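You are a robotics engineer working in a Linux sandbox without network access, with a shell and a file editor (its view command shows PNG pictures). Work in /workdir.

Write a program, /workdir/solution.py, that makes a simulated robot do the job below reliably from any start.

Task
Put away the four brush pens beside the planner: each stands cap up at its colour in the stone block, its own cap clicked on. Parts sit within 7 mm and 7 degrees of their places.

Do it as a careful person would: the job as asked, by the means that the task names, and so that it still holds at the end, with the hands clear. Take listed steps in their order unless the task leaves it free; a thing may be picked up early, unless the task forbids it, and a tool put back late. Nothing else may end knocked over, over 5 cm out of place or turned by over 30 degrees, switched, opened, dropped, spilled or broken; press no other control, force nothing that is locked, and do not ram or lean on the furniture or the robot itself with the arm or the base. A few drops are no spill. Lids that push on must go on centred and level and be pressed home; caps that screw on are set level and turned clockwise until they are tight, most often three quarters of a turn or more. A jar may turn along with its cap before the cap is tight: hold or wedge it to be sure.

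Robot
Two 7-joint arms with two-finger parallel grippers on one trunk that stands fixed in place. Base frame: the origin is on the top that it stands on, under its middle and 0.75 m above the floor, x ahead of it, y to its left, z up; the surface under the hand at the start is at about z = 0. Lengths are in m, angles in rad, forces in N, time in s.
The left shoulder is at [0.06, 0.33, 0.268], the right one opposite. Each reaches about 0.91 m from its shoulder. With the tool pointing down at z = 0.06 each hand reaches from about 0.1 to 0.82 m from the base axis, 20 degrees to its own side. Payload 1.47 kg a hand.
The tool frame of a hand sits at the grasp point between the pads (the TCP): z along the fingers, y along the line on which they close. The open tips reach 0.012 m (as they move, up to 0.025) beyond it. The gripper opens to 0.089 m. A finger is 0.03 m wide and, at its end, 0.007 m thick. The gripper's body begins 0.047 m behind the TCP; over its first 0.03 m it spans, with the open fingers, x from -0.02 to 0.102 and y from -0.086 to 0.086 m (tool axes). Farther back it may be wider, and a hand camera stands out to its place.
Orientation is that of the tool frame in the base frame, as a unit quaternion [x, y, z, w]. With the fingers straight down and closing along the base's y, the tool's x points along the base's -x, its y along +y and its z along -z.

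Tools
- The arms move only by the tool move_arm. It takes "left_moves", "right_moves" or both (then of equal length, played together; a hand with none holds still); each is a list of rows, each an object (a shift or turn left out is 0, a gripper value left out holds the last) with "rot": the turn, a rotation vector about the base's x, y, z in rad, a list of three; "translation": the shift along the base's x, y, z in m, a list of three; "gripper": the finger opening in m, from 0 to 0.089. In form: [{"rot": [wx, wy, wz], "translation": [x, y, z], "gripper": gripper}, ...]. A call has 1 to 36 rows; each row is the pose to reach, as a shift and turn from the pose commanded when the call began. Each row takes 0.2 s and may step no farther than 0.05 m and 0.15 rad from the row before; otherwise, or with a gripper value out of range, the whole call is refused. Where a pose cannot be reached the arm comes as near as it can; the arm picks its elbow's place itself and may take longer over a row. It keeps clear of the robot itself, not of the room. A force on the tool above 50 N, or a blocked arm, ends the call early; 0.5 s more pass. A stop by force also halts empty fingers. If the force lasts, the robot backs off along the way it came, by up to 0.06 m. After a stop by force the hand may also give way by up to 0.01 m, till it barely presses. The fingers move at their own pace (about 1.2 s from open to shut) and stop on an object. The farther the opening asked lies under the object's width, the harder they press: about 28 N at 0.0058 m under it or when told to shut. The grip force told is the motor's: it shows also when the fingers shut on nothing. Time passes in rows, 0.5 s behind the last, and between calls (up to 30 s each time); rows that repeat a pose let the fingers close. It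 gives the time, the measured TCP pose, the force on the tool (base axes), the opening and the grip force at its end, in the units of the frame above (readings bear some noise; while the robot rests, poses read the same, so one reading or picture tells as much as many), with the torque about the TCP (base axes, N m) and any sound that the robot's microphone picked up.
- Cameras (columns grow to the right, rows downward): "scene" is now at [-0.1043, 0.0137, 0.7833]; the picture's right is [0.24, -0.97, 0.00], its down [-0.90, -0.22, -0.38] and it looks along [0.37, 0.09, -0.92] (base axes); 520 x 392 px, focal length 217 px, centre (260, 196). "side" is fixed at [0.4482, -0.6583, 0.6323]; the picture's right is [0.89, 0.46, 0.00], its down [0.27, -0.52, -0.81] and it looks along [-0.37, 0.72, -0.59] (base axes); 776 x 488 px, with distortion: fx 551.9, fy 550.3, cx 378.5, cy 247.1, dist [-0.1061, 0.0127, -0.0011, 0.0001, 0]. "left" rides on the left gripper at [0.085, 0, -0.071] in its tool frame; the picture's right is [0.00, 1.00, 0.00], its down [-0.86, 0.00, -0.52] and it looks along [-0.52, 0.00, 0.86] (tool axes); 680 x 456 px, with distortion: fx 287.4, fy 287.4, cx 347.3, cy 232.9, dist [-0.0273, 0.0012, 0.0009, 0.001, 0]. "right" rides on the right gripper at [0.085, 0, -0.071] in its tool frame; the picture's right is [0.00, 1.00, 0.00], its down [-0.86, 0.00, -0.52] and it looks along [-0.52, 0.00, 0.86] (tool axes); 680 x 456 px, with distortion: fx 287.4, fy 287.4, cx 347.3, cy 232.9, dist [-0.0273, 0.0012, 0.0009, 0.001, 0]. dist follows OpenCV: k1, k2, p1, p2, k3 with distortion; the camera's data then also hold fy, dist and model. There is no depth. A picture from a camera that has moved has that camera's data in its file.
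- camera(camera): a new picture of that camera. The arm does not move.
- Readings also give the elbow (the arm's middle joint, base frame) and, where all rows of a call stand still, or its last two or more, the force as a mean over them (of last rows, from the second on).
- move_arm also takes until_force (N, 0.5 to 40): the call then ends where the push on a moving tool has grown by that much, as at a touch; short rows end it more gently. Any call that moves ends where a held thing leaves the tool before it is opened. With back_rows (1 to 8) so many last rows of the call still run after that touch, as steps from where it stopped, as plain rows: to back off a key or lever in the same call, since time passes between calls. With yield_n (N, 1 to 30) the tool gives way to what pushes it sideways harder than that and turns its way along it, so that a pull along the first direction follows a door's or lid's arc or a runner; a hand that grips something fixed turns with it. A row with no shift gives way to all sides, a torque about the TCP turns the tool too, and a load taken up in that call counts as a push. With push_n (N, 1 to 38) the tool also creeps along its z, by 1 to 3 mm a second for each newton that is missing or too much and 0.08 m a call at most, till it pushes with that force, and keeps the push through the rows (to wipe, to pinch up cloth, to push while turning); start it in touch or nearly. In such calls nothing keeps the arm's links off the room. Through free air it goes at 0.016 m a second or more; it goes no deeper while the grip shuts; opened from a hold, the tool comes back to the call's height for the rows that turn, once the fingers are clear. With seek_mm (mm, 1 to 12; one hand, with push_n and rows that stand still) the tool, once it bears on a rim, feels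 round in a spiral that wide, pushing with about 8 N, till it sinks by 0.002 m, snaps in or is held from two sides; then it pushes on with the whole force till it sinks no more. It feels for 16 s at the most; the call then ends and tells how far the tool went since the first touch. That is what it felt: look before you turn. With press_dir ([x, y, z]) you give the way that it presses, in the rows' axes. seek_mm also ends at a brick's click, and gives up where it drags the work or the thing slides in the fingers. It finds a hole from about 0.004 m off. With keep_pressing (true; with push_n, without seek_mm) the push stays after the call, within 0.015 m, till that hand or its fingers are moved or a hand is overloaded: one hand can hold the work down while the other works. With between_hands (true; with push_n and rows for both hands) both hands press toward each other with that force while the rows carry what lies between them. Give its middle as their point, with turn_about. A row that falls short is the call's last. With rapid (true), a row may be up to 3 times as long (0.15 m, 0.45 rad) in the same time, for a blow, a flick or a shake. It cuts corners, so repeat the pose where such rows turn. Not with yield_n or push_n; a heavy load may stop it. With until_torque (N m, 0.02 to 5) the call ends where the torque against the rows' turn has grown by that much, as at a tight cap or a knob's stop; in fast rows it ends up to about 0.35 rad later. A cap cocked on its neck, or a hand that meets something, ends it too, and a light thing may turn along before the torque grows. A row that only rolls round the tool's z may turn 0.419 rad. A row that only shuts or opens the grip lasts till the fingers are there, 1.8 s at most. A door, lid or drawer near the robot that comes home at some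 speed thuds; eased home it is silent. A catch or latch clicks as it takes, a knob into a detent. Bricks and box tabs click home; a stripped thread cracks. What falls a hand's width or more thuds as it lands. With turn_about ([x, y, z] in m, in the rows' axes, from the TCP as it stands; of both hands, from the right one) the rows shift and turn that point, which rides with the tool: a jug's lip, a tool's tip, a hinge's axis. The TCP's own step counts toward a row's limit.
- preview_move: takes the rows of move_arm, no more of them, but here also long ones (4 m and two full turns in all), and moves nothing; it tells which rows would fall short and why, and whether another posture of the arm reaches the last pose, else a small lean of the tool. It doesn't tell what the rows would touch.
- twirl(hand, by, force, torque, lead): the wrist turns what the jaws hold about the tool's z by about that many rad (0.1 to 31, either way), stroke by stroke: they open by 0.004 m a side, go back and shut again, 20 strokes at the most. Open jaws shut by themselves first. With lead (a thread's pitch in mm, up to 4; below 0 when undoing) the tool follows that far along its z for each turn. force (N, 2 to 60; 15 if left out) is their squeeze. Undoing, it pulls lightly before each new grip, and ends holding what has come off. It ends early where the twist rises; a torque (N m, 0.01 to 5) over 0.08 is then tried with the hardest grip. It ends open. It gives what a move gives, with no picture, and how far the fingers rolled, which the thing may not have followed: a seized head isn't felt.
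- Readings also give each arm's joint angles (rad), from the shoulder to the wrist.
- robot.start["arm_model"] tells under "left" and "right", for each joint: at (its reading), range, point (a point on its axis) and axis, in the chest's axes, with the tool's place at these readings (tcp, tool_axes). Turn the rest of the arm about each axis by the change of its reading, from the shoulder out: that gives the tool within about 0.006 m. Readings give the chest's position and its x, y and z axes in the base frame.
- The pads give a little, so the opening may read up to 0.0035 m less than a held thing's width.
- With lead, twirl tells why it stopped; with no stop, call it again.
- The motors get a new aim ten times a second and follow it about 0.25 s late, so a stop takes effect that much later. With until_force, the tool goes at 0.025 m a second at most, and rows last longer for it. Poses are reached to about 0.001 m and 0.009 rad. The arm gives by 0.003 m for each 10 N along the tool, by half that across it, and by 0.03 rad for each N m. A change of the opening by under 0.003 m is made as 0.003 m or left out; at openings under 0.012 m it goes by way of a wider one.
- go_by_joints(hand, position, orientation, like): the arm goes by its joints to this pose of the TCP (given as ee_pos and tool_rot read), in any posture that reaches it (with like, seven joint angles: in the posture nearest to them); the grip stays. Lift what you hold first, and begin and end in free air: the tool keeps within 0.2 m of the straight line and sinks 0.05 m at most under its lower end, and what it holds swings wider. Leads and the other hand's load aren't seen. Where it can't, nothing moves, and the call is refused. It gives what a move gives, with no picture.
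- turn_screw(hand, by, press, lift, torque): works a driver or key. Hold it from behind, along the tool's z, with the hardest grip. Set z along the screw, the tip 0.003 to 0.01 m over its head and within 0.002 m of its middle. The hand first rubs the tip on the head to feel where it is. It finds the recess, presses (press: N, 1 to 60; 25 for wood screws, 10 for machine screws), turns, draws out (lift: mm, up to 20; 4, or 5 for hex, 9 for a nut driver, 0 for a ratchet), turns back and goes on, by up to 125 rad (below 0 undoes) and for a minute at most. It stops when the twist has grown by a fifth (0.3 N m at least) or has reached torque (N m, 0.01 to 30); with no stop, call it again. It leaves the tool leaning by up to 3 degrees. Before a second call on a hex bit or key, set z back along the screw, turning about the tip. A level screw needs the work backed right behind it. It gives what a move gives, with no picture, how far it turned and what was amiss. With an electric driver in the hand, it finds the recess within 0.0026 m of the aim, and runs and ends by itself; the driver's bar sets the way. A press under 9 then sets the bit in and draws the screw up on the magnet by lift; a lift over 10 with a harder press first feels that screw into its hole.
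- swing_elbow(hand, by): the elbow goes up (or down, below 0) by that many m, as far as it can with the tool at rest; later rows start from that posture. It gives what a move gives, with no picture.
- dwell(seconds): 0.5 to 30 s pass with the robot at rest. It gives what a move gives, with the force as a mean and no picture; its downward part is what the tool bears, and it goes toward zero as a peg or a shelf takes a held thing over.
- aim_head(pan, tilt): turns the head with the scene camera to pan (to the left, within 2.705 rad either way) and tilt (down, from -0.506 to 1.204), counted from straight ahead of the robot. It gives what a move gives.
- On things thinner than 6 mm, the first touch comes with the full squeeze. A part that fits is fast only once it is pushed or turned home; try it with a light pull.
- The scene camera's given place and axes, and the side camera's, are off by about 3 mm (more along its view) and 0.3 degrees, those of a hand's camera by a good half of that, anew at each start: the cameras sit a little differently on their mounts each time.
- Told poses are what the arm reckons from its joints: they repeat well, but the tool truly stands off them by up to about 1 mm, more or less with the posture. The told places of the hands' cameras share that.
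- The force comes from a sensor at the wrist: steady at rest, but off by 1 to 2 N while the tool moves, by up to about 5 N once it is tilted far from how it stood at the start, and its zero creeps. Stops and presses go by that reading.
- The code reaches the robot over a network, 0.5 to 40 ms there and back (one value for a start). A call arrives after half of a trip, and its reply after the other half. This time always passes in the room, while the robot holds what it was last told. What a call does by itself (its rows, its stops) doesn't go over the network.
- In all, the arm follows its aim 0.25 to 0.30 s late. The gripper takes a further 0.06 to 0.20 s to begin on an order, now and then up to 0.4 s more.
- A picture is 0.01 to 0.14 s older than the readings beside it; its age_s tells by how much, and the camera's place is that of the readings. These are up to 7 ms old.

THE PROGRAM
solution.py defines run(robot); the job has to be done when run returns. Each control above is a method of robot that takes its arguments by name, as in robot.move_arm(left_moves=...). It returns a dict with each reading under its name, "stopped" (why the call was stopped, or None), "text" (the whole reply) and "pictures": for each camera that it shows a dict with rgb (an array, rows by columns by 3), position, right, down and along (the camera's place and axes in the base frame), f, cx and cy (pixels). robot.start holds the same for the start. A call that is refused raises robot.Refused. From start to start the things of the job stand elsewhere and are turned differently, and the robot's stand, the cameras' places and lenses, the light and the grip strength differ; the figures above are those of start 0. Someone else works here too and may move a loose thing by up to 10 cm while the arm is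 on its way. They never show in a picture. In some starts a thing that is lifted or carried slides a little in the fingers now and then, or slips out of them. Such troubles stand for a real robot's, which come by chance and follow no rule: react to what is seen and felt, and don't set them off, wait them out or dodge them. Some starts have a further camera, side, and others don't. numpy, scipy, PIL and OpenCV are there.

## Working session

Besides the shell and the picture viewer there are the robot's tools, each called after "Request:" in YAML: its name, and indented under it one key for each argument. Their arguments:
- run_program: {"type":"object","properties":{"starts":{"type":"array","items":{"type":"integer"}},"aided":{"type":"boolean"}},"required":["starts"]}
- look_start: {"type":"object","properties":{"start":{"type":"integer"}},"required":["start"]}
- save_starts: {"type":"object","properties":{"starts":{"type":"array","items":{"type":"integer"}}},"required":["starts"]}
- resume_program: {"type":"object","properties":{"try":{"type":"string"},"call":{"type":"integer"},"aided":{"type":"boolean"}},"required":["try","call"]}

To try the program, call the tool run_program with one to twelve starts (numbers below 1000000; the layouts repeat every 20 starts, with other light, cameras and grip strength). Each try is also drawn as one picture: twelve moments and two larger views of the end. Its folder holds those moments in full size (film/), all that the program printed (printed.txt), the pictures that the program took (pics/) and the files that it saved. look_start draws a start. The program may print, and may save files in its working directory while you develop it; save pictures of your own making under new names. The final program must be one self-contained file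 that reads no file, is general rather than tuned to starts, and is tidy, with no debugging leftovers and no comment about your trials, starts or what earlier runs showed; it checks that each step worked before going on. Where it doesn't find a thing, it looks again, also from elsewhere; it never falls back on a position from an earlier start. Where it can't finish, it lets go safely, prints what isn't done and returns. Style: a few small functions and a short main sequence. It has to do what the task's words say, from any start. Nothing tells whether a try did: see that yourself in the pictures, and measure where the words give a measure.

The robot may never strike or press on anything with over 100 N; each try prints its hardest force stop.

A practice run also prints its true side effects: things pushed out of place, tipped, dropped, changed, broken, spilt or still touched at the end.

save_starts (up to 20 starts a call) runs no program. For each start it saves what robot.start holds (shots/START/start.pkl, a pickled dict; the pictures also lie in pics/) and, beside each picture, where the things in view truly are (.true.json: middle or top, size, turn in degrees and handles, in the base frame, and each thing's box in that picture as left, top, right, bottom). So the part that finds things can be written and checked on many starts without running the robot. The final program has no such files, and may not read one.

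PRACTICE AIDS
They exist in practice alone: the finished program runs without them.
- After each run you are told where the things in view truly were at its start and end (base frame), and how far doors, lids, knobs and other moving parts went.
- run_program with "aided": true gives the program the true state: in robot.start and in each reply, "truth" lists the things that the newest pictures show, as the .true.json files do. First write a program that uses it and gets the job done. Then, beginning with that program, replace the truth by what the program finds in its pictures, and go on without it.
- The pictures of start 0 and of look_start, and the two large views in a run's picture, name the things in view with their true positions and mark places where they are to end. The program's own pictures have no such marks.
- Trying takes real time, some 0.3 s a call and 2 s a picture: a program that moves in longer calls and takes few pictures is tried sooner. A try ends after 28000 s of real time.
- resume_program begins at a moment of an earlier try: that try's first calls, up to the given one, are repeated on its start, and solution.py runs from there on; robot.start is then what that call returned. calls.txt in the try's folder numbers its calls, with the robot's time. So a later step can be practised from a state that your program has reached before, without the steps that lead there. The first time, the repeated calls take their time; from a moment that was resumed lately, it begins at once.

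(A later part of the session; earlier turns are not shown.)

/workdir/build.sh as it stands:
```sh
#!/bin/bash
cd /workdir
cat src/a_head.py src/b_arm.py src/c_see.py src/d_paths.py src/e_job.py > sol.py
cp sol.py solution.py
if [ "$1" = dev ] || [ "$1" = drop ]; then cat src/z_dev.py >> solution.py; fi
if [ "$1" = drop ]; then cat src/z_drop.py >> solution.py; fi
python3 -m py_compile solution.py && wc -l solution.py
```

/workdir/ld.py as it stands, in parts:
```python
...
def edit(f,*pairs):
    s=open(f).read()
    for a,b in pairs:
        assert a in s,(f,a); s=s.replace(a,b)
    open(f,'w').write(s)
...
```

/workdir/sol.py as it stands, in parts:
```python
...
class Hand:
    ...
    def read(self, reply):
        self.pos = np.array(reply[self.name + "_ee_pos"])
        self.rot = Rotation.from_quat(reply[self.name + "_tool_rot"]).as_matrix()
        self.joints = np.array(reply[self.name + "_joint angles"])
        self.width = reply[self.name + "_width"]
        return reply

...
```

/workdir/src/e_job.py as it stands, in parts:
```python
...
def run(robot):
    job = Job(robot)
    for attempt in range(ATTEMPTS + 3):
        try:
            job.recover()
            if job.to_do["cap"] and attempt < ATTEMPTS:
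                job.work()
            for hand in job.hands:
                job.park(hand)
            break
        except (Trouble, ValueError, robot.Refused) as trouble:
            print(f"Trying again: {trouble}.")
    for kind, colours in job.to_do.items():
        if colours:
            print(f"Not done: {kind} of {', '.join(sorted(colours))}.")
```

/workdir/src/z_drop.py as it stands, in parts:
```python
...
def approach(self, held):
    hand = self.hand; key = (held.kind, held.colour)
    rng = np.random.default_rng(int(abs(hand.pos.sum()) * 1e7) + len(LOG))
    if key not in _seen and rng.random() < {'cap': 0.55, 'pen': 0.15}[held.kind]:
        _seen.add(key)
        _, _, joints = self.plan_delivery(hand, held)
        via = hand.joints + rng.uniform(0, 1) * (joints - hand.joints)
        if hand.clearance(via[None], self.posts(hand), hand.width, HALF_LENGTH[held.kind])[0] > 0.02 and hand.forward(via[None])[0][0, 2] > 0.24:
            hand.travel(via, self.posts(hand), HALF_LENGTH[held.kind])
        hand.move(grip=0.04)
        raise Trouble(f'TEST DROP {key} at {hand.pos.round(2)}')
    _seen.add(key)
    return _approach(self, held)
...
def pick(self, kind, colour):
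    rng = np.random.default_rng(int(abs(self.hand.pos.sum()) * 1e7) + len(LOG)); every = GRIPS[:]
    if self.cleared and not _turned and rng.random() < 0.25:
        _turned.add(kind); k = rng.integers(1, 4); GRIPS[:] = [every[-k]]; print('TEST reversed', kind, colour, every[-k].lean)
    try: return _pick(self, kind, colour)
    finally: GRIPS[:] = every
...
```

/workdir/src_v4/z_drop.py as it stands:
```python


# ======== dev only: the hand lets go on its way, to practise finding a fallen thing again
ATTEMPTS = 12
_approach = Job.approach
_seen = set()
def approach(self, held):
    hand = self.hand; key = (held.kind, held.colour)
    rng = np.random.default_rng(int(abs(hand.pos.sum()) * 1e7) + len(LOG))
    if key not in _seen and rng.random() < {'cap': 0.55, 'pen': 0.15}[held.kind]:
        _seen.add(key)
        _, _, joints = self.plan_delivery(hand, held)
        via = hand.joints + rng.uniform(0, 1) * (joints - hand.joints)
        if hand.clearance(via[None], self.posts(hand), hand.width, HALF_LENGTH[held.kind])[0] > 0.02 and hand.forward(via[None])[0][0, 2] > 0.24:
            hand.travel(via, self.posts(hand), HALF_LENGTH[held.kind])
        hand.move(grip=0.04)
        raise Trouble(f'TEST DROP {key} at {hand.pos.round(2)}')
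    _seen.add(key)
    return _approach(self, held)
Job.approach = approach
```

Request:
run_program:
  starts: [90,91,92,93,94,95]
  aided: true

```text
start 90: the program ran to its end; ended at 241 s after 154 calls; force stops 0; side effects: pen sage is still touched; picture: runs/023_start90/film.png
truly, at the start (base frame, m): stone pen block middle [0.184, -0.021, 0.028], turned -73.0 degrees; ochre brush pen middle [0.287, 0.325, 0.005], turned -93.0 degrees; sand brush pen middle [0.324, 0.36, 0.005], turned -114.0 degrees; sage brush pen middle [0.431, -0.016, 0.017], turned 16.0 degrees; rose brush pen middle [0.368, -0.132, 0.005], turned 156.0 degrees; ochre pen cap middle [0.206, 0.195, 0.006], turned -90.0 degrees; sand pen cap middle [0.251, -0.235, 0.006], turned -90.0 degrees; sage pen cap middle [0.327, 0.132, 0.017], turned 153.0 degrees; rose pen cap middle [0.191, 0.248, 0.006], turned -88.0 degrees; binder clip lever middle [0.478, 0.011, 0.015], turned to 31.4 degrees (shut 0.0, open 68.0); left calendar page middle [0.381, 0.201, 0.012], its own corners [[0.262, 0.227, 0.014], [0.311, 0.098, 0.009], [0.502, 0.175, 0.009], [0.449, 0.302, 0.014]], 100% lying open; binder clip lever middle [0.353, 0.265, 0.015], turned to 32.3 degrees (shut 0.0, open 67.0); planner cover middle [0.38, 0.204, 0.007], turned to 177.9 degrees (shut 0.0, open 180.0); wire binder clip middle [0.482, 0.0, 0.002], turned -68.0 degrees; right calendar page middle [0.433, 0.072, 0.013], its own corners [[0.311, 0.098, 0.009], [0.365, -0.029, 0.014], [0.552, 0.046, 0.014], [0.502, 0.175, 0.009]], 100% lying open; review page middle [0.433, 0.072, 0.012], its own corners [[0.311, 0.098, 0.009], [0.365, -0.029, 0.014], [0.552, 0.046, 0.014], [0.502, 0.175, 0.009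]], 100% lying open
truly, at the end (base frame, m): stone pen block middle [0.184, -0.021, 0.028], turned -73.0 degrees; ochre brush pen middle [0.287, 0.325, 0.005], turned -93.0 degrees; sand brush pen middle [0.185, 0.003, 0.102], turned 87.0 degrees; sage brush pen middle [0.408, 0.006, 0.258], turned 16.0 degrees; rose brush pen middle [0.368, -0.132, 0.005], turned 156.0 degrees; ochre pen cap middle [0.206, 0.195, 0.006], turned -90.0 degrees; sand pen cap middle [0.186, 0.002, 0.177], turned -41.0 degrees; sage pen cap middle [0.327, 0.132, 0.017], turned 153.0 degrees; rose pen cap middle [0.191, 0.248, 0.006], turned -88.0 degrees; print key middle [0.316, -0.532, 0.039], slid to -0.0 (shut 0.0, open 0.002); binder clip lever middle [0.478, 0.011, 0.015], turned to 31.4 degrees (shut 0.0, open 68.0); right calendar page middle [0.433, 0.072, 0.013], its own corners [[0.311, 0.098, 0.009], [0.365, -0.029, 0.014], [0.552, 0.046, 0.014], [0.502, 0.175, 0.009]], 100% lying open; planner middle [0.436, 0.068, 0.007], turned -68.0 degrees; wire binder clip middle [0.482, 0.0, 0.002], turned -68.0 degrees; label printer middle [0.36, -0.51, 0.018], turned -90.0 degrees; label printer's power key middle [0.316, -0.484, 0.039], slid to -0.0 (shut 0.0, open 0.002)
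truly, parts that move: binder clip lever turns from 0 (shut) to 68 (open) degrees: 31.4 at the start, 31.4 to 31.4 on the way, 31.4 at the end; binder clip lever turns from 0 (shut) to 67 (open) degrees: 32.3 at the start, 32.3 to 32.3 on the way, 32.3 at the end; planner cover turns from 0 (shut) to 180 (open) degrees: 177.9 at the start, 177.9 to 177.9 on the way, 177.9 at the end; print key slides from 0 (shut) to 2 (open) mm: -0 at the start, -0 to -0 on the way, -0 at the end; label printer's power key slides from 0 (shut) to 2 (open) mm: -0 at the start, -0 to -0 on the way, -0 at the end; cassette flap turns from 0 (shut) to 110 (open) degrees: -0 at the start, -0 to -0 on the way, -0 at the end; binder clip lever turns from 0 (shut) to 67 (open) degrees: 32.3 at the start, 32.3 to 32.3 on the way, 32.3 at the end; binder clip lever turns from 0 (shut) to 68 (open) degrees: 31.4 at the start, 31.4 to 31.4 on the way, 31.4 at the end
81 TEST reversed cap sand -0.15
93 Trying again: the sand cap has to be laid down the other way round.
154  (most recent call last):
  File "solution.py", line 1133, in run
    try: _run(Recorder(robot))
         ~~~~^^^^^^^^^^^^^^^^^
  File "solution.py", line 1071, in run
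    job.work()
    ~~~~~~~~^^
  File "solution.py", line 1061, in work
    self.stand(colour)
    ~~~~~~~~~~^^^^^^^^
  File "solution.py", line 959, in stand
    held = self.pick("pen", colour)
  File "solution.py", line 1162, in pick
    try: return _pick(self, kind, colour)
                ~~~~~^^^^^^^^^^^^^^^^^^^^
  File "solution.py", line 914, in pick
    self.cleared += [rod] * (flat and kind == "pen")
                    ~~~~~~^~~~~~~~~~~~~~~~~~~~~~~~~~
TypeError: can't multiply sequence by non-int of type 'numpy.bool'

start 91: the program ran to its end; ended at 647 s after 315 calls; force stops 0; side effects: pen sage is still touched; picture: runs/023_start91/film.png
truly, at the start (base frame, m): stone pen block middle [0.189, -0.101, 0.028], turned -95.0 degrees; ochre brush pen middle [0.287, 0.274, 0.005], turned -93.0 degrees; sand brush pen middle [0.324, 0.31, 0.005], turned -114.0 degrees; sage brush pen middle [0.442, -0.06, 0.017], turned 12.0 degrees; rose brush pen middle [0.356, -0.179, 0.005], turned 151.0 degrees; ochre pen cap middle [0.206, 0.145, 0.006], turned -90.0 degrees; sand pen cap middle [0.251, -0.285, 0.006], turned -90.0 degrees; sage pen cap middle [0.348, 0.095, 0.017], turned 149.0 degrees; rose pen cap middle [0.213, 0.215, 0.006], turned -93.0 degrees; left calendar page middle [0.407, 0.161, 0.012], its own corners [[0.291, 0.195, 0.014], [0.331, 0.063, 0.009], [0.526, 0.125, 0.009], [0.483, 0.256, 0.014]], 100% lying open; planner cover middle [0.407, 0.163, 0.007], turned to 177.9 degrees (shut 0.0, open 180.0); binder clip lever middle [0.384, 0.227, 0.015], turned to 32.5 degrees (shut 0.0, open 67.0); wire binder clip middle [0.381, 0.237, 0.002], turned 105.0 degrees; right calendar page middle [0.45, 0.028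, 0.013], its own corners [[0.331, 0.063, 0.009], [0.375, -0.068, 0.014], [0.567, -0.006, 0.014], [0.526, 0.125, 0.009]], 100% lying open; planner middle [0.453, 0.024, 0.007], turned -72.0 degrees; olive highlighter cap middle [0.429, 0.305, 0.006], turned 67.0 degrees
truly, at the end (base frame, m): stone pen block middle [0.189, -0.101, 0.028], turned -95.0 degrees; ochre brush pen middle [0.287, 0.274, 0.005], turned -93.0 degrees; sand brush pen middle [0.198, -0.078, 0.102], turned -129.0 degrees; sage brush pen middle [0.415, -0.019, 0.258], turned 12.0 degrees; rose brush pen middle [0.19, -0.171, 0.102], turned -90.0 degrees; ochre pen cap middle [0.206, 0.145, 0.006], turned -90.0 degrees; sand pen cap middle [0.639, -0.282, 0.006], turned -145.0 degrees; sage pen cap middle [0.348, 0.095, 0.017], turned 149.0 degrees; rose pen cap middle [0.19, -0.171, 0.177], turned -90.0 degrees; print key middle [0.316, -0.582, 0.039], slid to -0.0 (shut 0.0, open 0.002); label printer's power key middle [0.316, -0.534, 0.039], slid to -0.0 (shut 0.0, open 0.002); right calendar page middle [0.45, 0.028, 0.013], its own corners [[0.331, 0.063, 0.009], [0.375, -0.068, 0.014], [0.567, -0.006, 0.014], [0.526, 0.125, 0.009]], 100% lying open; label printer middle [0.36, -0.56, 0.018], turned -90.0 degrees; binder clip lever middle [0.49, -0.036, 0.015], turned to 31.4 degrees (shut 0.0, open 68.0); cassette flap middle [0.39, -0.56, 0.035], turned to -0.0 degrees (shut 0.0, open 110.0); planner middle [0.453, 0.024, 0.007], turned -72.0 degrees
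truly, parts that move: planner cover turns from 0 (shut) to 180 (open) degrees: 177.9 at the start, 177.9 to 178 on the way, 177.9 at the end; binder clip lever turns from 0 (shut) to 67 (open) degrees: 32.5 at the start, 32.2 to 32.5 on the way, 32.3 at the end; cassette flap turns from 0 (shut) to 110 (open) degrees: -0 at the start, -0 to -0 on the way, -0 at the end; print key slides from 0 (shut) to 2 (open) mm: -0 at the start, -0 to -0 on the way, -0 at the end; label printer's power key slides from 0 (shut) to 2 (open) mm: -0 at the start, -0 to -0 on the way, -0 at the end; binder clip lever turns from 0 (shut) to 68 (open) degrees: 31.4 at the start, 31.4 to 31.4 on the way, 31.4 at the end; ink pad lid turns from 0 (shut) to 175 (open) degrees: -0 at the start, -0 to -0 on the way, -0 at the end; punch plunger slides from 0 (shut) to 7 (open) mm: -0 at the start, -0 to -0 on the way, -0 at the end
74 Trying again: TEST DROP ('pen', 'sand') at [0.38 0.04 0.26].
126 Trying again: TEST DROP ('cap', 'sand') at [ 0.26 -0.14  0.29].
194 Trying again: TEST DROP ('cap', 'rose') at [ 0.26 -0.05  0.31].
225 TEST reversed cap rose -0.15
238 Trying again: the rose cap has to be laid down the other way round.
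315  (most recent call last):
  File "solution.py", line 1133, in run
    try: _run(Recorder(robot))
         ~~~~^^^^^^^^^^^^^^^^^
  File "solution.py", line 1071, in run
    job.work()
    ~~~~~~~~^^
  File "solution.py", line 1061, in work
    self.stand(colour)
    ~~~~~~~~~~^^^^^^^^
  File "solution.py", line 959, in stand
    held = self.pick("pen", colour)
  File "solution.py", line 1162, in pick
    try: return _pick(self, kind, colour)
                ~~~~~^^^^^^^^^^^^^^^^^^^^
  File "solution.py", line 914, in pick
    self.cleared += [rod] * (flat and kind == "pen")
                    ~~~~~~^~~~~~~~~~~~~~~~~~~~~~~~~~
TypeError: can't multiply sequence by non-int of type 'numpy.bool'

start 92: the program ran to its end; ended at 106 s after 69 calls; force stops 0; side effects: pen sage is still touched; picture: runs/023_start92/film.png
truly, at the start (base frame, m): stone pen block middle [0.211, -0.019, 0.028], turned -99.0 degrees; ochre brush pen middle [0.272, 0.323, 0.005], turned -90.0 degrees; sand brush pen middle [0.324, 0.36, 0.005], turned -114.0 degrees; sage brush pen middle [0.431, -0.018, 0.017], turned 14.0 degrees; rose brush pen middle [0.367, -0.117, 0.005], turned 154.0 degrees; ochre pen cap middle [0.198, 0.189, 0.006], turned -87.0 degrees; sand pen cap middle [0.251, -0.235, 0.006], turned -90.0 degrees; sage pen cap middle [0.332, 0.134, 0.017], turned 151.0 degrees; rose pen cap middle [0.206, 0.27, 0.006], turned -90.0 degrees; binder clip lever middle [0.363, 0.267, 0.015], turned to 32.2 degrees (shut 0.0, open 67.0); binder clip lever middle [0.479, 0.008, 0.015], turned to 31.4 degrees (shut 0.0, open 68.0); left calendar page middle [0.389, 0.202, 0.012], its own corners [[0.271, 0.231, 0.014], [0.315, 0.101, 0.009],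 [0.509, 0.171, 0.009], [0.46, 0.3, 0.014]], 100% lying open; planner cover middle [0.388, 0.204, 0.007], turned to 177.9 degrees (shut 0.0, open 180.0); wire binder clip middle [0.36, 0.277, 0.002], turned 107.0 degrees; wire binder clip middle [0.482, -0.003, 0.002], turned -70.0 degrees; right calendar page middle [0.436, 0.07, 0.013], its own corners [[0.316, 0.101, 0.009], [0.364, -0.028, 0.014], [0.554, 0.04, 0.014], [0.509, 0.171, 0.009]], 100% lying open
truly, at the end (base frame, m): stone pen block middle [0.211, -0.019, 0.028], turned -99.0 degrees; ochre brush pen middle [0.272, 0.323, 0.005], turned -90.0 degrees; sand brush pen middle [0.324, 0.36, 0.005], turned -114.0 degrees; sage brush pen middle [0.408, 0.004, 0.258], turned 14.0 degrees; rose brush pen middle [0.367, -0.117, 0.005], turned 154.0 degrees; ochre pen cap middle [0.198, 0.189, 0.006], turned -87.0 degrees; sand pen cap middle [0.251, -0.235, 0.006], turned -90.0 degrees; sage pen cap middle [0.332, 0.134, 0.017], turned 151.0 degrees; rose pen cap middle [0.206, 0.27, 0.006], turned -90.0 degrees; print key middle [0.316, -0.532, 0.039], slid to -0.0 (shut 0.0, open 0.002); binder clip lever middle [0.479, 0.008, 0.015], turned to 31.4 degrees (shut 0.0, open 68.0); right calendar page middle [0.436, 0.07, 0.013], its own corners [[0.316, 0.101, 0.009], [0.364, -0.028, 0.014], [0.554, 0.04, 0.014], [0.509, 0.171, 0.009]], 100% lying open; planner middle [0.439, 0.066, 0.007], turned -70.0 degrees; wire binder clip middle [0.482, -0.003, 0.002], turned -70.0 degrees; label printer middle [0.36, -0.51, 0.018], turned -90.0 degrees; label printer's power key middle [0.316, -0.484, 0.039], slid to -0.0 (shut 0.0, open 0.002)
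truly, parts that move: binder clip lever turns from 0 (shut) to 67 (open) degrees: 32.2 at the start, 32.2 to 32.2 on the way, 32.2 at the end; binder clip lever turns from 0 (shut) to 68 (open) degrees: 31.4 at the start, 31.4 to 31.4 on the way, 31.4 at the end; planner cover turns from 0 (shut) to 180 (open) degrees: 177.9 at the start, 177.9 to 177.9 on the way, 177.9 at the end; print key slides from 0 (shut) to 2 (open) mm: -0 at the start, -0 to -0 on the way, -0 at the end; label printer's power key slides from 0 (shut) to 2 (open) mm: -0 at the start, -0 to -0 on the way, -0 at the end; cassette flap turns from 0 (shut) to 110 (open) degrees: -0 at the start, -0 to -0 on the way, -0 at the end; binder clip lever turns from 0 (shut) to 67 (open) degrees: 32.2 at the start, 32.2 to 32.2 on the way, 32.2 at the end; binder clip lever turns from 0 (shut) to 68 (open) degrees: 31.4 at the start, 31.4 to 31.4 on the way, 31.4 at the end
69  (most recent call last):
  File "solution.py", line 1133, in run
    try: _run(Recorder(robot))
         ~~~~^^^^^^^^^^^^^^^^^
  File "solution.py", line 1071, in run
    job.work()
    ~~~~~~~~^^
  File "solution.py", line 1061, in work
    self.stand(colour)
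    ~~~~~~~~~~^^^^^^^^
  File "solution.py", line 959, in stand
    held = self.pick("pen", colour)
  File "solution.py", line 1162, in pick
    try: return _pick(self, kind, colour)
                ~~~~~^^^^^^^^^^^^^^^^^^^^
  File "solution.py", line 914, in pick
    self.cleared += [rod] * (flat and kind == "pen")
                    ~~~~~~^~~~~~~~~~~~~~~~~~~~~~~~~~
TypeError: can't multiply sequence by non-int of type 'numpy.bool'

start 93: the program ran to its end; ended at 105 s after 70 calls; force stops 0; side effects: pen sage is still touched; picture: runs/023_start93/film.png
truly, at the start (base frame, m): stone pen block middle [0.162, -0.072, 0.028], turned -74.0 degrees; ochre brush pen middle [0.237, 0.274, 0.005], turned -93.0 degrees; sand brush pen middle [0.274, 0.31, 0.005], turned -114.0 degrees; sage brush pen middle [0.378, -0.072, 0.017], turned 16.0 degrees; rose brush pen middle [0.317, -0.167, 0.005], turned 154.0 degrees; ochre pen cap middle [0.156, 0.145, 0.006], turned -90.0 degrees; sand pen cap middle [0.201, -0.285, 0.006], turned -90.0 degrees; sage pen cap middle [0.272, 0.075, 0.017], turned 154.0 degrees; rose pen cap middle [0.156, 0.22, 0.006], turned -90.0 degrees; left calendar page middle [0.326, 0.145, 0.012], its own corners [[0.207, 0.169, 0.014], [0.257, 0.041, 0.009], [0.447, 0.12, 0.009], [0.393, 0.246, 0.014]], 100% lying open; planner cover middle [0.325, 0.147, 0.007], turned to 177.9 degrees (shut 0.0, open 180.0); binder clip lever middle [0.297, 0.209, 0.015], turned to 32.3 degrees (shut 0.0, open 67.0); sepia fineliner cap middle [0.619, -0.187, 0.122], turned 0.0 degrees; blush highlighter cap middle [0.619, -0.213, 0.122], turned 0.0 degrees; black fineliner cap middle [0.619, -0.161, 0.122], turned 0.0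 degrees; wire binder clip middle [0.293, 0.219, 0.002], turned 110.0 degrees
truly, at the end (base frame, m): stone pen block middle [0.162, -0.072, 0.028], turned -74.0 degrees; ochre brush pen middle [0.237, 0.274, 0.005], turned -93.0 degrees; sand brush pen middle [0.274, 0.31, 0.005], turned -114.0 degrees; sage brush pen middle [0.375, -0.027, 0.259], turned 16.0 degrees; rose brush pen middle [0.317, -0.167, 0.005], turned 154.0 degrees; ochre pen cap middle [0.156, 0.145, 0.006], turned -90.0 degrees; sand pen cap middle [0.201, -0.285, 0.006], turned -90.0 degrees; sage pen cap middle [0.272, 0.075, 0.017], turned 154.0 degrees; rose pen cap middle [0.156, 0.22, 0.006], turned -90.0 degrees; print key middle [0.266, -0.582, 0.039], slid to -0.0 (shut 0.0, open 0.002); cassette flap middle [0.34, -0.56, 0.035], turned to -0.0 degrees (shut 0.0, open 110.0); label printer middle [0.31, -0.56, 0.018], turned -90.0 degrees; label printer's power key middle [0.266, -0.534, 0.039], slid to -0.0 (shut 0.0, open 0.002); binder clip lever middle [0.424, -0.045, 0.015], turned to 31.4 degrees (shut 0.0, open 68.0); right calendar page middle [0.379, 0.016, 0.013], its own corners [[0.257, 0.041, 0.009], [0.312, -0.086, 0.014], [0.498, -0.009, 0.014], [0.447, 0.119, 0.009]], 100% lying open; planner middle [0.382, 0.012, 0.007], turned -68.0 degrees
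truly, parts that move: planner cover turns from 0 (shut) to 180 (open) degrees: 177.9 at the start, 177.9 to 177.9 on the way, 177.9 at the end; binder clip lever turns from 0 (shut) to 67 (open) degrees: 32.3 at the start, 32.3 to 32.3 on the way, 32.3 at the end; cassette flap turns from 0 (shut) to 110 (open) degrees: -0 at the start, -0 to -0 on the way, -0 at the end; label printer's power key slides from 0 (shut) to 2 (open) mm: -0 at the start, -0 to -0 on the way, -0 at the end; print key slides from 0 (shut) to 2 (open) mm: -0 at the start, -0 to -0 on the way, -0 at the end; binder clip lever turns from 0 (shut) to 68 (open) degrees: 31.4 at the start, 31.4 to 31.4 on the way, 31.4 at the end; punch plunger slides from 0 (shut) to 7 (open) mm: -0 at the start, -0 to -0 on the way, -0 at the end; ink pad lid turns from 0 (shut) to 175 (open) degrees: -0 at the start, -0 to -0 on the way, -0 at the end
70  (most recent call last):
  File "solution.py", line 1133, in run
    try: _run(Recorder(robot))
         ~~~~^^^^^^^^^^^^^^^^^
  File "solution.py", line 1071, in run
    job.work()
    ~~~~~~~~^^
  File "solution.py", line 1061, in work
    self.stand(colour)
    ~~~~~~~~~~^^^^^^^^
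  File "solution.py", line 959, in stand
    held = self.pick("pen", colour)
  File "solution.py", line 1162, in pick
    try: return _pick(self, kind, colour)
                ~~~~~^^^^^^^^^^^^^^^^^^^^
  File "solution.py", line 914, in pick
    self.cleared += [rod] * (flat and kind == "pen")
                    ~~~~~~^~~~~~~~~~~~~~~~~~~~~~~~~~
TypeError: can't multiply sequence by non-int of type 'numpy.bool'

start 94: the program ran to its end; ended at 789 s after 400 calls; force stops 0; side effects: pen sage is still touched; picture: runs/023_start94/film.png
truly, at the start (base frame, m): stone pen block middle [0.232, -0.107, 0.028], turned -84.0 degrees; ochre brush pen middle [0.29, 0.326, 0.005], turned -89.0 degrees; sand brush pen middle [0.324, 0.36, 0.005], turned -114.0 degrees; sage brush pen middle [0.426, -0.035, 0.017], turned 13.0 degrees; rose brush pen middle [0.367, -0.117, 0.005], turned 154.0 degrees; ochre pen cap middle [0.219, 0.191, 0.006], turned -86.0 degrees; sand pen cap middle [0.251, -0.235, 0.006], turned -90.0 degrees; sage pen cap middle [0.329, 0.118, 0.017], turned 150.0 degrees; rose pen cap middle [0.206, 0.27, 0.006], turned -90.0 degrees; blush highlighter cap middle [0.669, -0.163, 0.122], turned 0.0 degrees; sepia fineliner cap middle [0.669, -0.137, 0.122], turned 0.0 degrees; black fineliner cap middle [0.669, -0.111, 0.122], turned 0.0 degrees; binder clip lever middle [0.474, -0.01, 0.015], turned to 31.4 degrees (shut 0.0, open 68.0); wire binder clip middle [0.478, -0.021, 0.002], turned -71.0 degrees; blush highlighter middle [0.67, -0.163, 0.066], turned 0.0 degrees; sepia fineliner middle [0.67, -0.137, 0.066], turned 0.0 degrees
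truly, at the end (base frame, m): stone pen block middle [0.232, -0.107, 0.028], turned -84.0 degrees; ochre brush pen middle [0.29, 0.326, 0.005], turned -89.0 degrees; sand brush pen middle [0.236, -0.084, 0.102], turned 130.0 degrees; sage brush pen middle [0.41, -0.007, 0.258], turned 12.0 degrees; rose brush pen middle [0.245, -0.175, 0.102], turned -59.0 degrees; ochre pen cap middle [0.219, 0.191, 0.006], turned -86.0 degrees; sand pen cap middle [0.636, -0.086, 0.006], turned -19.0 degrees; sage pen cap middle [0.329, 0.118, 0.017], turned 150.0 degrees; rose pen cap middle [0.244, -0.174, 0.177], turned -50.0 degrees; swatch card middle [0.26, 0.65, 0.0], its own corners [[0.216, 0.697, 0.0], [0.231, 0.593, 0.0], [0.304, 0.603, 0.0], [0.289, 0.707, 0.0]], 100% lying open; shopping card middle [0.34, 0.83, 0.0], its own corners [[0.308, 0.885, 0.0], [0.299, 0.781, 0.0], [0.372, 0.774, 0.0], [0.382, 0.879, 0.0]], 100% lying open; ink pad lid middle [0.399, 0.65, 0.014], turned to -0.0 degrees (shut 0.0, open 175.0); sepia ink pad middle [0.4, 0.65, 0.006], turned -90.0 degrees; binder clip lever middle [0.474, -0.01, 0.015], turned to 31.4 degrees (shut 0.0, open 68.0); right calendar page middle [0.432, 0.053, 0.013], its own corners [[0.312, 0.085, 0.009], [0.359, -0.044, 0.014], [0.549, 0.022, 0.014], [0.506, 0.153, 0.009]], 100% lying open; planner middle [0.435, 0.049, 0.007], turned -71.0 degrees
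truly, parts that move: binder clip lever turns from 0 (shut) to 68 (open) degrees: 31.4 at the start, 31.4 to 31.4 on the way, 31.4 at the end; cassette flap turns from 0 (shut) to 110 (open) degrees: -0 at the start, -0 to -0 on the way, -0 at the end; label printer's power key slides from 0 (shut) to 2 (open) mm: -0 at the start, -0 to -0 on the way, -0 at the end; print key slides from 0 (shut) to 2 (open) mm: -0 at the start, -0 to -0 on the way, -0 at the end; shavings drawer slides from 0 (shut) to 50 (open) mm: 0 at the start, 0 to 0 on the way, 0 at the end; planner cover turns from 0 (shut) to 180 (open) degrees: 177.9 at the start, 177.9 to 178 on the way, 177.9 at the end; binder clip lever turns from 0 (shut) to 67 (open) degrees: 32.2 at the start, 31.9 to 32.2 on the way, 31.9 at the end; ink pad lid turns from 0 (shut) to 175 (open) degrees: -0 at the start, -0 to -0 on the way, -0 at the end
103 Trying again: TEST DROP ('cap', 'sand') at [ 0.28 -0.1   0.29].
180 Trying again: TEST DROP ('cap', 'rose') at [ 0.3  -0.02  0.32].
257 TEST reversed cap rose -0.15
273 Trying again: the rose cap has to be laid down the other way round.
400  (most recent call last):
  File "solution.py", line 1133, in run
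    try: _run(Recorder(robot))
         ~~~~^^^^^^^^^^^^^^^^^
  File "solution.py", line 1071, in run
    job.work()
    ~~~~~~~~^^
  File "solution.py", line 1061, in work
    self.stand(colour)
    ~~~~~~~~~~^^^^^^^^
  File "solution.py", line 959, in stand
    held = self.pick("pen", colour)
  File "solution.py", line 1162, in pick
    try: return _pick(self, kind, colour)
                ~~~~~^^^^^^^^^^^^^^^^^^^^
  File "solution.py", line 914, in pick
    self.cleared += [rod] * (flat and kind == "pen")
                    ~~~~~~^~~~~~~~~~~~~~~~~~~~~~~~~~
TypeError: can't multiply sequence by non-int of type 'numpy.bool'

start 95: the program ran to its end; ended at 457 s after 274 calls; force stops 0; side effects: pen sage is still touched; picture: runs/023_start95/film.png
truly, at the start (base frame, m): stone pen block middle [0.192, -0.102, 0.028], turned 96.0 degrees; ochre brush pen middle [0.287, 0.274, 0.005], turned -93.0 degrees; sand brush pen middle [0.288, 0.347, 0.005], turned -110.0 degrees; sage brush pen middle [0.479, -0.04, 0.017], turned 32.0 degrees; rose brush pen middle [0.361, -0.183, 0.005], turned 153.0 degrees; ochre pen cap middle [0.206, 0.145, 0.006], turned -90.0 degrees; sand pen cap middle [0.256, -0.252, 0.006], turned -86.0 degrees; sage pen cap middle [0.337, 0.073, 0.017], turned 169.0 degrees; rose pen cap middle [0.203, 0.205, 0.006], turned -90.0 degrees; sepia fineliner cap middle [0.669, -0.187, 0.122], turned 0.0 degrees; black fineliner cap middle [0.669, -0.161, 0.122], turned 0.0 degrees; blush highlighter cap middle [0.669, -0.213, 0.122], turned 0.0 degrees; left calendar page middle [0.37, 0.155, 0.012], its own corners [[0.248, 0.146, 0.014], [0.332, 0.036, 0.009], [0.494, 0.163, 0.009], [0.407, 0.271, 0.014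]], 100% lying open; planner cover middle [0.368, 0.157, 0.007], turned to 177.9 degrees (shut 0.0, open 180.0); binder clip lever middle [0.325, 0.209, 0.015], turned to 32.0 degrees (shut 0.0, open 67.0); right calendar page middle [0.456, 0.045, 0.013], its own corners [[0.332, 0.036, 0.009], [0.419, -0.071, 0.014], [0.577, 0.054, 0.014], [0.494, 0.163, 0.009]], 100% lying open
truly, at the end (base frame, m): stone pen block middle [0.192, -0.102, 0.028], turned 96.0 degrees; ochre brush pen middle [0.192, -0.171, 0.102], turned 17.0 degrees; sand brush pen middle [0.188, -0.127, 0.102], turned 3.0 degrees; sage brush pen middle [0.431, -0.01, 0.258], turned 32.0 degrees; rose brush pen middle [0.179, -0.035, 0.102], turned -89.0 degrees; ochre pen cap middle [0.19, -0.17, 0.177], turned -90.0 degrees; sand pen cap middle [0.425, -0.202, 0.006], turned -23.0 degrees; sage pen cap middle [0.337, 0.073, 0.017], turned 169.0 degrees; rose pen cap middle [0.179, -0.035, 0.177], turned -42.0 degrees; shopping card middle [0.34, 0.78, 0.0], its own corners [[0.308, 0.835, 0.0], [0.299, 0.731, 0.0], [0.372, 0.724, 0.0], [0.382, 0.829, 0.0]], 100% lying open; swatch card middle [0.26, 0.6, 0.0], its own corners [[0.216, 0.647, 0.0], [0.231, 0.543, 0.0], [0.304, 0.553, 0.0], [0.289, 0.657, 0.0]], 100% lying open; right calendar page middle [0.456, 0.045, 0.013], its own corners [[0.332, 0.036, 0.009], [0.419, -0.071, 0.014], [0.577, 0.054, 0.014], [0.494, 0.163, 0.009]], 100% lying open; ink pad lid middle [0.399, 0.6, 0.014], turned to -0.0 degrees (shut 0.0, open 175.0); binder clip lever middle [0.516, -0.001, 0.015], turned to 31.4 degrees (shut 0.0, open 68.0); planner middle [0.46, 0.042, 0.007], turned -52.0 degrees; wire binder clip middle [0.523, -0.01, 0.002], turned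 -52.0 degrees
truly, parts that move: planner cover turns from 0 (shut) to 180 (open) degrees: 177.9 at the start, 177.9 to 177.9 on the way, 177.9 at the end; binder clip lever turns from 0 (shut) to 67 (open) degrees: 32 at the start, 32 to 32.4 on the way, 32.4 at the end; cassette flap turns from 0 (shut) to 110 (open) degrees: -0 at the start, -0 to -0 on the way, -0 at the end; label printer's power key slides from 0 (shut) to 2 (open) mm: -0 at the start, -0 to -0 on the way, -0 at the end; print key slides from 0 (shut) to 2 (open) mm: -0 at the start, -0 to -0 on the way, -0 at the end; binder clip lever turns from 0 (shut) to 68 (open) degrees: 31.4 at the start, 31.4 to 31.4 on the way, 31.4 at the end; ink pad lid turns from 0 (shut) to 175 (open) degrees: -0 at the start, -0 to -0 on the way, -0 at the end; punch plunger slides from 0 (shut) to 7 (open) mm: -0 at the start, -0 to -0 on the way, -0 at the end
73 Trying again: TEST DROP ('pen', 'sand') at [ 0.35 -0.02  0.25].
127 Trying again: TEST DROP ('cap', 'sand') at [ 0.24 -0.11  0.29].
274  (most recent call last):
  File "solution.py", line 1133, in run
    try: _run(Recorder(robot))
         ~~~~^^^^^^^^^^^^^^^^^
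  File "solution.py", line 1071, in run
    job.work()
    ~~~~~~~~^^
  File "solution.py", line 1061, in work
    self.stand(colour)
    ~~~~~~~~~~^^^^^^^^
  File "solution.py", line 959, in stand
    held = self.pick("pen", colour)
  File "solution.py", line 1162, in pick
    try: return _pick(self, kind, colour)
                ~~~~~^^^^^^^^^^^^^^^^^^^^
  File "solution.py", line 914, in pick
    self.cleared += [rod] * (flat and kind == "pen")
                    ~~~~~~^~~~~~~~~~~~~~~~~~~~~~~~~~
TypeError: can't multiply sequence by non-int of type 'numpy.bool'
```

```bash
cd /workdir; cat > ed.py <<'EOF'
exec(open('ld.py').read())
edit('src/e_job.py',('''        self.cleared += [rod] * (flat and kind == "pen")
''','''        if kind == "pen" and flat:
            self.cleared.append(rod)
'''),("except (Trouble, ValueError, robot.Refused) as trouble:","except Exception as trouble:  # whatever went wrong, the hand has to let go safely"))
edit('src/z_drop.py',("if self.cleared and not _turned and rng.random() < 0.25:","if self.cleared and not _turned and kind == 'pen':"),("{'cap': 0.55, 'pen': 0.15}","{'cap': 0.3, 'pen': 0.3}"))
EOF
python3 ed.py; ./build.sh drop; rm -rf src_v5; cp -r src src_v5
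```

```text
1165 solution.py
```

Request:
run_program:
  starts: [96,97,98,99]
  aided: true

```text
start 96: the program ran to its end; ended at 620 s after 358 calls; force stops 0; side effects: none; picture: runs/024_start96/film.png
truly, at the start (base frame, m): stone pen block middle [0.193, -0.187, 0.028], turned 174.0 degrees; ochre brush pen middle [0.287, 0.274, 0.005], turned -93.0 degrees; sand brush pen middle [0.324, 0.31, 0.005], turned -114.0 degrees; sage brush pen middle [0.451, -0.079, 0.017], turned 14.0 degrees; rose brush pen middle [0.367, -0.167, 0.005], turned 154.0 degrees; ochre pen cap middle [0.206, 0.145, 0.006], turned -90.0 degrees; sand pen cap middle [0.251, -0.285, 0.006], turned -90.0 degrees; sage pen cap middle [0.351, 0.072, 0.017], turned 151.0 degrees; rose pen cap middle [0.206, 0.22, 0.006], turned -90.0 degrees; blush highlighter cap middle [0.669, -0.213, 0.122], turned 0.0 degrees; sepia fineliner cap middle [0.669, -0.187, 0.122], turned 0.0 degrees; eraser middle [0.23, -0.37, 0.006], turned -70.0 degrees; HB pencil middle [0.516, -0.385, 0.004], turned -90.0 degrees; black fineliner cap middle [0.669, -0.161, 0.122], turned 0.0 degrees; bookmark ribbon middle [0.301, 0.034, 0.002], its own corners [[0.334, 0.04, 0.006], [0.331, 0.048, 0.006], [0.268, 0.028, 0.0], [0.271, 0.02, 0.0]], 100% lying open; 2B pencil middle [0.516, -0.418, 0.004], turned -92.0 degrees
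truly, at the end (base frame, m): stone pen block middle [0.193, -0.187, 0.028], turned 174.0 degrees; ochre brush pen middle [0.261, -0.202, 0.102], turned 70.0 degrees; sand brush pen middle [0.215, -0.197, 0.102], turned 160.0 degrees; sage brush pen middle [0.169, -0.192, 0.102], turned -161.0 degrees; rose brush pen middle [0.124, -0.187, 0.102], turned -29.0 degrees; ochre pen cap middle [0.261, -0.202, 0.177], turned -170.0 degrees; sand pen cap middle [0.215, -0.197, 0.177], turned -10.0 degrees; sage pen cap middle [0.169, -0.192, 0.177], turned -9.0 degrees; rose pen cap middle [0.124, -0.188, 0.177], turned -119.0 degrees; print key middle [0.316, -0.582, 0.039], slid to -0.0 (shut 0.0, open 0.002); shopping card middle [0.34, 0.78, 0.0], its own corners [[0.308, 0.835, 0.0], [0.299, 0.731, 0.0], [0.372, 0.724, 0.0], [0.382, 0.829, 0.0]], 100% lying open; swatch card middle [0.26, 0.6, 0.0], its own corners [[0.216, 0.647, 0.0], [0.231, 0.543, 0.0], [0.304, 0.553, 0.0], [0.289, 0.657, 0.0]], 100% lying open; label printer's power key middle [0.316, -0.534, 0.039], slid to -0.0 (shut 0.0, open 0.002); label printer middle [0.36, -0.56, 0.018], turned -90.0 degrees; ink pad lid middle [0.399, 0.6, 0.014], turned to -0.0 degrees (shut 0.0, open 175.0); cassette flap middle [0.39, -0.56, 0.035], turned to -0.0 degrees (shut 0.0, open 110.0)
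truly, parts that move: cassette flap turns from 0 (shut) to 110 (open) degrees: -0 at the start, -0 to -0 on the way, -0 at the end; label printer's power key slides from 0 (shut) to 2 (open) mm: -0 at the start, -0 to -0 on the way, -0 at the end; print key slides from 0 (shut) to 2 (open) mm: -0 at the start, -0 to -0 on the way, -0 at the end; binder clip lever turns from 0 (shut) to 68 (open) degrees: 31.4 at the start, 31.4 to 31.4 on the way, 31.4 at the end; planner cover turns from 0 (shut) to 180 (open) degrees: 177.9 at the start, 177.9 to 177.9 on the way, 177.9 at the end; binder clip lever turns from 0 (shut) to 67 (open) degrees: 32.9 at the start, 32.1 to 33.6 on the way, 33.6 at the end; ink pad lid turns from 0 (shut) to 175 (open) degrees: -0 at the start, -0 to -0 on the way, -0 at the end; punch plunger slides from 0 (shut) to 7 (open) mm: -0 at the start, -0 to -0 on the way, -0 at the end
114 TEST reversed pen rose 0
126 Trying again: the rose pen has to be laid down the other way round.
180 Trying again: TEST DROP ('cap', 'rose') at [0.27 0.12 0.29].
285 Trying again: TEST DROP ('cap', 'ochre') at [ 0.24 -0.01  0.3 ].

start 97: the program ran to its end; ended at 695 s after 416 calls; force stops 0; side effects: none; picture: runs/024_start97/film.png
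truly, at the start (base frame, m): stone pen block middle [0.206, -0.114, 0.028], turned -109.0 degrees; ochre brush pen middle [0.287, 0.274, 0.005], turned -93.0 degrees; sand brush pen middle [0.324, 0.31, 0.005], turned -114.0 degrees; sage brush pen middle [0.418, -0.054, 0.017], turned 13.0 degrees; rose brush pen middle [0.344, -0.18, 0.005], turned 152.0 degrees; ochre pen cap middle [0.206, 0.145, 0.006], turned -90.0 degrees; sand pen cap middle [0.251, -0.285, 0.006], turned -90.0 degrees; sage pen cap middle [0.32, 0.099, 0.017], turned 151.0 degrees; rose pen cap middle [0.198, 0.213, 0.006], turned -92.0 degrees; blush highlighter cap middle [0.669, -0.213, 0.122], turned 0.0 degrees; sepia fineliner cap middle [0.669, -0.187, 0.122], turned 0.0 degrees; black fineliner cap middle [0.669, -0.161, 0.122], turned 0.0 degrees; left calendar page middle [0.377, 0.166, 0.012], its own corners [[0.259, 0.196, 0.014], [0.303, 0.066, 0.009], [0.497, 0.134, 0.009], [0.449, 0.264, 0.014]], 100% lying open; planner cover middle [0.376, 0.168, 0.007], turned to 177.9 degrees (shut 0.0, open 180.0); right calendar page middle [0.423, 0.034, 0.013], its own corners [[0.303, 0.065, 0.009], [0.351, -0.064, 0.014], [0.541, 0.004, 0.014], [0.497, 0.134, 0.009]], 100% lying open; review page middle [0.423, 0.034, 0.012], its own corners [[0.303, 0.065, 0.009], [0.351, -0.064, 0.014], [0.541, 0.004, 0.014], [0.497, 0.134, 0.009]], 100% lying open
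truly, at the end (base frame, m): stone pen block middle [0.206, -0.114, 0.028], turned -109.0 degrees; ochre brush pen middle [0.235, -0.05, 0.102], turned 132.0 degrees; sand brush pen middle [0.221, -0.094, 0.102], turned 70.0 degrees; sage brush pen middle [0.205, -0.138, 0.102], turned -154.0 degrees; rose brush pen middle [0.191, -0.181, 0.102], turned -90.0 degrees; ochre pen cap middle [0.235, -0.05, 0.177], turned 110.0 degrees; sand pen cap middle [0.221, -0.094, 0.177], turned -91.0 degrees; sage pen cap middle [0.205, -0.138, 0.177], turned -165.0 degrees; rose pen cap middle [0.191, -0.181, 0.177], turned -99.0 degrees; shopping card middle [0.34, 0.78, 0.0], its own corners [[0.308, 0.835, 0.0], [0.299, 0.731, 0.0], [0.372, 0.724, 0.0], [0.382, 0.829, 0.0]], 100% lying open; print key middle [0.316, -0.582, 0.039], slid to -0.0 (shut 0.0, open 0.002); swatch card middle [0.26, 0.6, 0.0], its own corners [[0.216, 0.647, 0.0], [0.231, 0.543, 0.0], [0.304, 0.553, 0.0], [0.289, 0.657, 0.0]], 100% lying open; label printer's power key middle [0.316, -0.534, 0.039], slid to -0.0 (shut 0.0, open 0.002); label printer middle [0.36, -0.56, 0.018], turned -90.0 degrees; ink pad lid middle [0.399, 0.6, 0.014], turned to -0.0 degrees (shut 0.0, open 175.0); cassette flap middle [0.39, -0.56, 0.035], turned to -0.0 degrees (shut 0.0, open 110.0)
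truly, parts that move: planner cover turns from 0 (shut) to 180 (open) degrees: 177.9 at the start, 177.9 to 177.9 on the way, 177.9 at the end; cassette flap turns from 0 (shut) to 110 (open) degrees: -0 at the start, -0 to -0 on the way, -0 at the end; label printer's power key slides from 0 (shut) to 2 (open) mm: -0 at the start, -0 to -0 on the way, -0 at the end; print key slides from 0 (shut) to 2 (open) mm: -0 at the start, -0 to -0 on the way, -0 at the end; binder clip lever turns from 0 (shut) to 68 (open) degrees: 31.4 at the start, 31.4 to 32.6 on the way, 32 at the end; binder clip lever turns from 0 (shut) to 67 (open) degrees: 32.3 at the start, 31.5 to 32.3 on the way, 31.5 at the end; planner spine turns from -2 (shut) to 93 (open) degrees: 89 at the start, 89 to 89 on the way, 89 at the end; ink pad lid turns from 0 (shut) to 175 (open) degrees: -0 at the start, -0 to -0 on the way, -0 at the end
111 TEST reversed pen rose -0.15
123 Trying again: the rose pen has to be laid down the other way round.
205 Trying again: TEST DROP ('pen', 'sage') at [ 0.35 -0.15  0.25].
264 Trying again: TEST DROP ('cap', 'sage') at [ 0.32 -0.04  0.3 ].
348 Trying again: TEST DROP ('cap', 'ochre') at [ 0.25 -0.03  0.29].
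371 Trying again: the ochre cap has to be laid down the other way round.

start 98: the program ran to its end; ended at 791 s after 458 calls; force stops 0; side effects: none; picture: runs/024_start98/film.png
truly, at the start (base frame, m): stone pen block middle [0.235, -0.116, 0.028], turned -97.0 degrees; ochre brush pen middle [0.287, 0.274, 0.005], turned -93.0 degrees; sand brush pen middle [0.324, 0.31, 0.005], turned -114.0 degrees; sage brush pen middle [0.441, -0.072, 0.017], turned 17.0 degrees; rose brush pen middle [0.367, -0.167, 0.005], turned 154.0 degrees; ochre pen cap middle [0.206, 0.145, 0.006], turned -90.0 degrees; sand pen cap middle [0.251, -0.285, 0.006], turned -90.0 degrees; sage pen cap middle [0.334, 0.074, 0.017], turned 154.0 degrees; rose pen cap middle [0.206, 0.22, 0.006], turned -90.0 degrees; left calendar page middle [0.386, 0.145, 0.012], its own corners [[0.267, 0.168, 0.014], [0.319, 0.04, 0.009], [0.508, 0.121, 0.009], [0.452, 0.247, 0.014]], 100% lying open; planner cover middle [0.385, 0.147, 0.007], turned to 177.9 degrees (shut 0.0, open 180.0); binder clip lever middle [0.357, 0.208, 0.015], turned to 32.5 degrees (shut 0.0, open 67.0); right calendar page middle [0.441, 0.016, 0.013], its own corners [[0.319, 0.04, 0.009], [0.375, -0.086, 0.014], [0.56, -0.007, 0.014], [0.508, 0.121, 0.009]], 100% lying open; wire binder clip middle [0.353, 0.219, 0.002], turned 111.0 degrees; planner middle [0.444, 0.013, 0.007], turned -67.0 degrees; bookmark ribbon middle [0.286, 0.034, 0.002], its own corners [[0.318, 0.041, 0.006], [0.315, 0.049, 0.006], [0.253, 0.026, 0.0], [0.256, 0.018, 0.0]], 100% lying open
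truly, at the end (base frame, m): stone pen block middle [0.235, -0.116, 0.028], turned -97.0 degrees; ochre brush pen middle [0.249, -0.048, 0.102], turned 132.0 degrees; sand brush pen middle [0.244, -0.093, 0.102], turned 61.0 degrees; sage brush pen middle [0.239, -0.14, 0.102], turned 51.0 degrees; rose brush pen middle [0.233, -0.185, 0.102], turned 120.0 degrees; ochre pen cap middle [0.249, -0.048, 0.177], turned -50.0 degrees; sand pen cap middle [0.244, -0.093, 0.177], turned 141.0 degrees; sage pen cap middle [0.239, -0.14, 0.177], turned -88.0 degrees; rose pen cap middle [0.233, -0.185, 0.177], turned -140.0 degrees; shopping card middle [0.34, 0.78, 0.0], its own corners [[0.308, 0.835, 0.0], [0.299, 0.731, 0.0], [0.372, 0.724, 0.0], [0.382, 0.829, 0.0]], 100% lying open; print key middle [0.316, -0.582, 0.039], slid to -0.0 (shut 0.0, open 0.002); swatch card middle [0.26, 0.6, 0.0], its own corners [[0.216, 0.647, 0.0], [0.231, 0.543, 0.0], [0.304, 0.553, 0.0], [0.289, 0.657, 0.0]], 100% lying open; label printer's power key middle [0.316, -0.534, 0.039], slid to -0.0 (shut 0.0, open 0.002); ink pad lid middle [0.399, 0.6, 0.014], turned to -0.0 degrees (shut 0.0, open 175.0); label printer middle [0.36, -0.56, 0.018], turned -90.0 degrees; cassette flap middle [0.39, -0.56, 0.035], turned to -0.0 degrees (shut 0.0, open 110.0)
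truly, parts that move: planner cover turns from 0 (shut) to 180 (open) degrees: 177.9 at the start, 177.9 to 178 on the way, 178 at the end; binder clip lever turns from 0 (shut) to 67 (open) degrees: 32.5 at the start, 32 to 34 on the way, 33.5 at the end; cassette flap turns from 0 (shut) to 110 (open) degrees: -0 at the start, -0 to -0 on the way, -0 at the end; label printer's power key slides from 0 (shut) to 2 (open) mm: -0 at the start, -0 to -0 on the way, -0 at the end; print key slides from 0 (shut) to 2 (open) mm: -0 at the start, -0 to -0 on the way, -0 at the end; binder clip lever turns from 0 (shut) to 68 (open) degrees: 31.4 at the start, 31.4 to 31.4 on the way, 31.4 at the end; binder clip lever turns from 0 (shut) to 67 (open) degrees: 32.5 at the start, 32.5 to 32.5 on the way, 32.5 at the end; binder clip lever turns from 0 (shut) to 68 (open) degrees: 31.4 at the start, 31.4 to 31.4 on the way, 31.4 at the end
97 Trying again: TEST DROP ('cap', 'sand') at [ 0.28 -0.1   0.29].
111 Trying again: the cap is not where it was.
127 Trying again: the cap is not where it was.
138 TEST reversed pen rose -0.3
150 Trying again: the rose pen has to be laid down the other way round.
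178 Trying again: TEST DROP ('pen', 'rose') at [ 0.37 -0.05  0.25].
196 Trying again: the pen is not where it was.
279 Trying again: TEST DROP ('pen', 'ochre') at [0.32 0.08 0.24].
359 Trying again: the sand cap has to be laid down the other way round.

start 99: the program ran to its end; ended at 524 s after 308 calls; force stops 0; side effects: none; picture: runs/024_start99/film.png
truly, at the start (base frame, m): stone pen block middle [0.132, -0.139, 0.028], turned -105.0 degrees; ochre brush pen middle [0.237, 0.275, 0.005], turned -93.0 degrees; sand brush pen middle [0.274, 0.31, 0.005], turned -114.0 degrees; sage brush pen middle [0.389, -0.074, 0.017], turned 16.0 degrees; rose brush pen middle [0.29, -0.187, 0.005], turned 150.0 degrees; ochre pen cap middle [0.156, 0.145, 0.006], turned -90.0 degrees; sand pen cap middle [0.201, -0.285, 0.006], turned -90.0 degrees; sage pen cap middle [0.284, 0.074, 0.017], turned 153.0 degrees; rose pen cap middle [0.152, 0.209, 0.006], turned -94.0 degrees; blush highlighter cap middle [0.619, -0.213, 0.122], turned 0.0 degrees; HB pencil middle [0.466, -0.385, 0.004], turned -90.0 degrees; 2B pencil middle [0.466, -0.418, 0.004], turned -92.0 degrees; sepia fineliner cap middle [0.619, -0.187, 0.122], turned 0.0 degrees; black fineliner cap middle [0.619, -0.161, 0.122], turned 0.0 degrees; blush highlighter middle [0.62, -0.213, 0.066], turned 0.0 degrees; electric pencil sharpener middle [0.573, -0.58, 0.056], turned -90.0 degrees
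truly, at the end (base frame, m): stone pen block middle [0.132, -0.139, 0.028], turned -105.0 degrees; ochre brush pen middle [0.157, -0.074, 0.102], turned 141.0 degrees; sand brush pen middle [0.145, -0.119, 0.102], turned 104.0 degrees; sage brush pen middle [0.133, -0.162, 0.102], turned 111.0 degrees; rose brush pen middle [0.122, -0.207, 0.102], turned -101.0 degrees; ochre pen cap middle [0.157, -0.074, 0.177], turned -60.0 degrees; sand pen cap middle [0.145, -0.119, 0.177], turned -89.0 degrees; sage pen cap middle [0.133, -0.162, 0.177], turned -98.0 degrees; rose pen cap middle [0.122, -0.207, 0.177], turned -100.0 degrees; shopping card middle [0.29, 0.78, 0.0], its own corners [[0.258, 0.836, 0.0], [0.249, 0.731, 0.0], [0.322, 0.724, 0.0], [0.331, 0.829, 0.0]], 100% lying open; print key middle [0.266, -0.582, 0.039], slid to -0.0 (shut 0.0, open 0.002); ink pad lid middle [0.349, 0.6, 0.014], turned to -0.0 degrees (shut 0.0, open 175.0); punch plunger middle [0.442, 0.8, 0.043], slid to -0.0 (shut 0.0, open 0.007); cassette flap middle [0.34, -0.56, 0.035], turned to -0.0 degrees (shut 0.0, open 110.0); sepia ink pad middle [0.35, 0.6, 0.006], turned -90.0 degrees; swatch card middle [0.21, 0.6, 0.0], its own corners [[0.166, 0.647, 0.0], [0.181, 0.543, 0.0], [0.254, 0.553, 0.0], [0.239, 0.657, 0.0]], 100% lying open
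truly, parts that move: print key slides from 0 (shut) to 2 (open) mm: -0 at the start, -0 to -0 on the way, -0 at the end; cassette flap turns from 0 (shut) to 110 (open) degrees: -0 at the start, -0 to -0 on the way, -0 at the end; label printer's power key slides from 0 (shut) to 2 (open) mm: -0 at the start, -0 to -0 on the way, -0 at the end; binder clip lever turns from 0 (shut) to 68 (open) degrees: 31.4 at the start, 31.4 to 31.4 on the way, 31.4 at the end; planner cover turns from 0 (shut) to 180 (open) degrees: 177.9 at the start, 177.9 to 178 on the way, 177.9 at the end; binder clip lever turns from 0 (shut) to 67 (open) degrees: 32.2 at the start, 32.2 to 34.1 on the way, 33.1 at the end; ink pad lid turns from 0 (shut) to 175 (open) degrees: -0 at the start, -0 to -0 on the way, -0 at the end; punch plunger slides from 0 (shut) to 7 (open) mm: -0 at the start, -0 to -0 on the way, -0 at the end
120 TEST reversed pen rose -0.3
132 Trying again: the rose pen has to be laid down the other way round.
```

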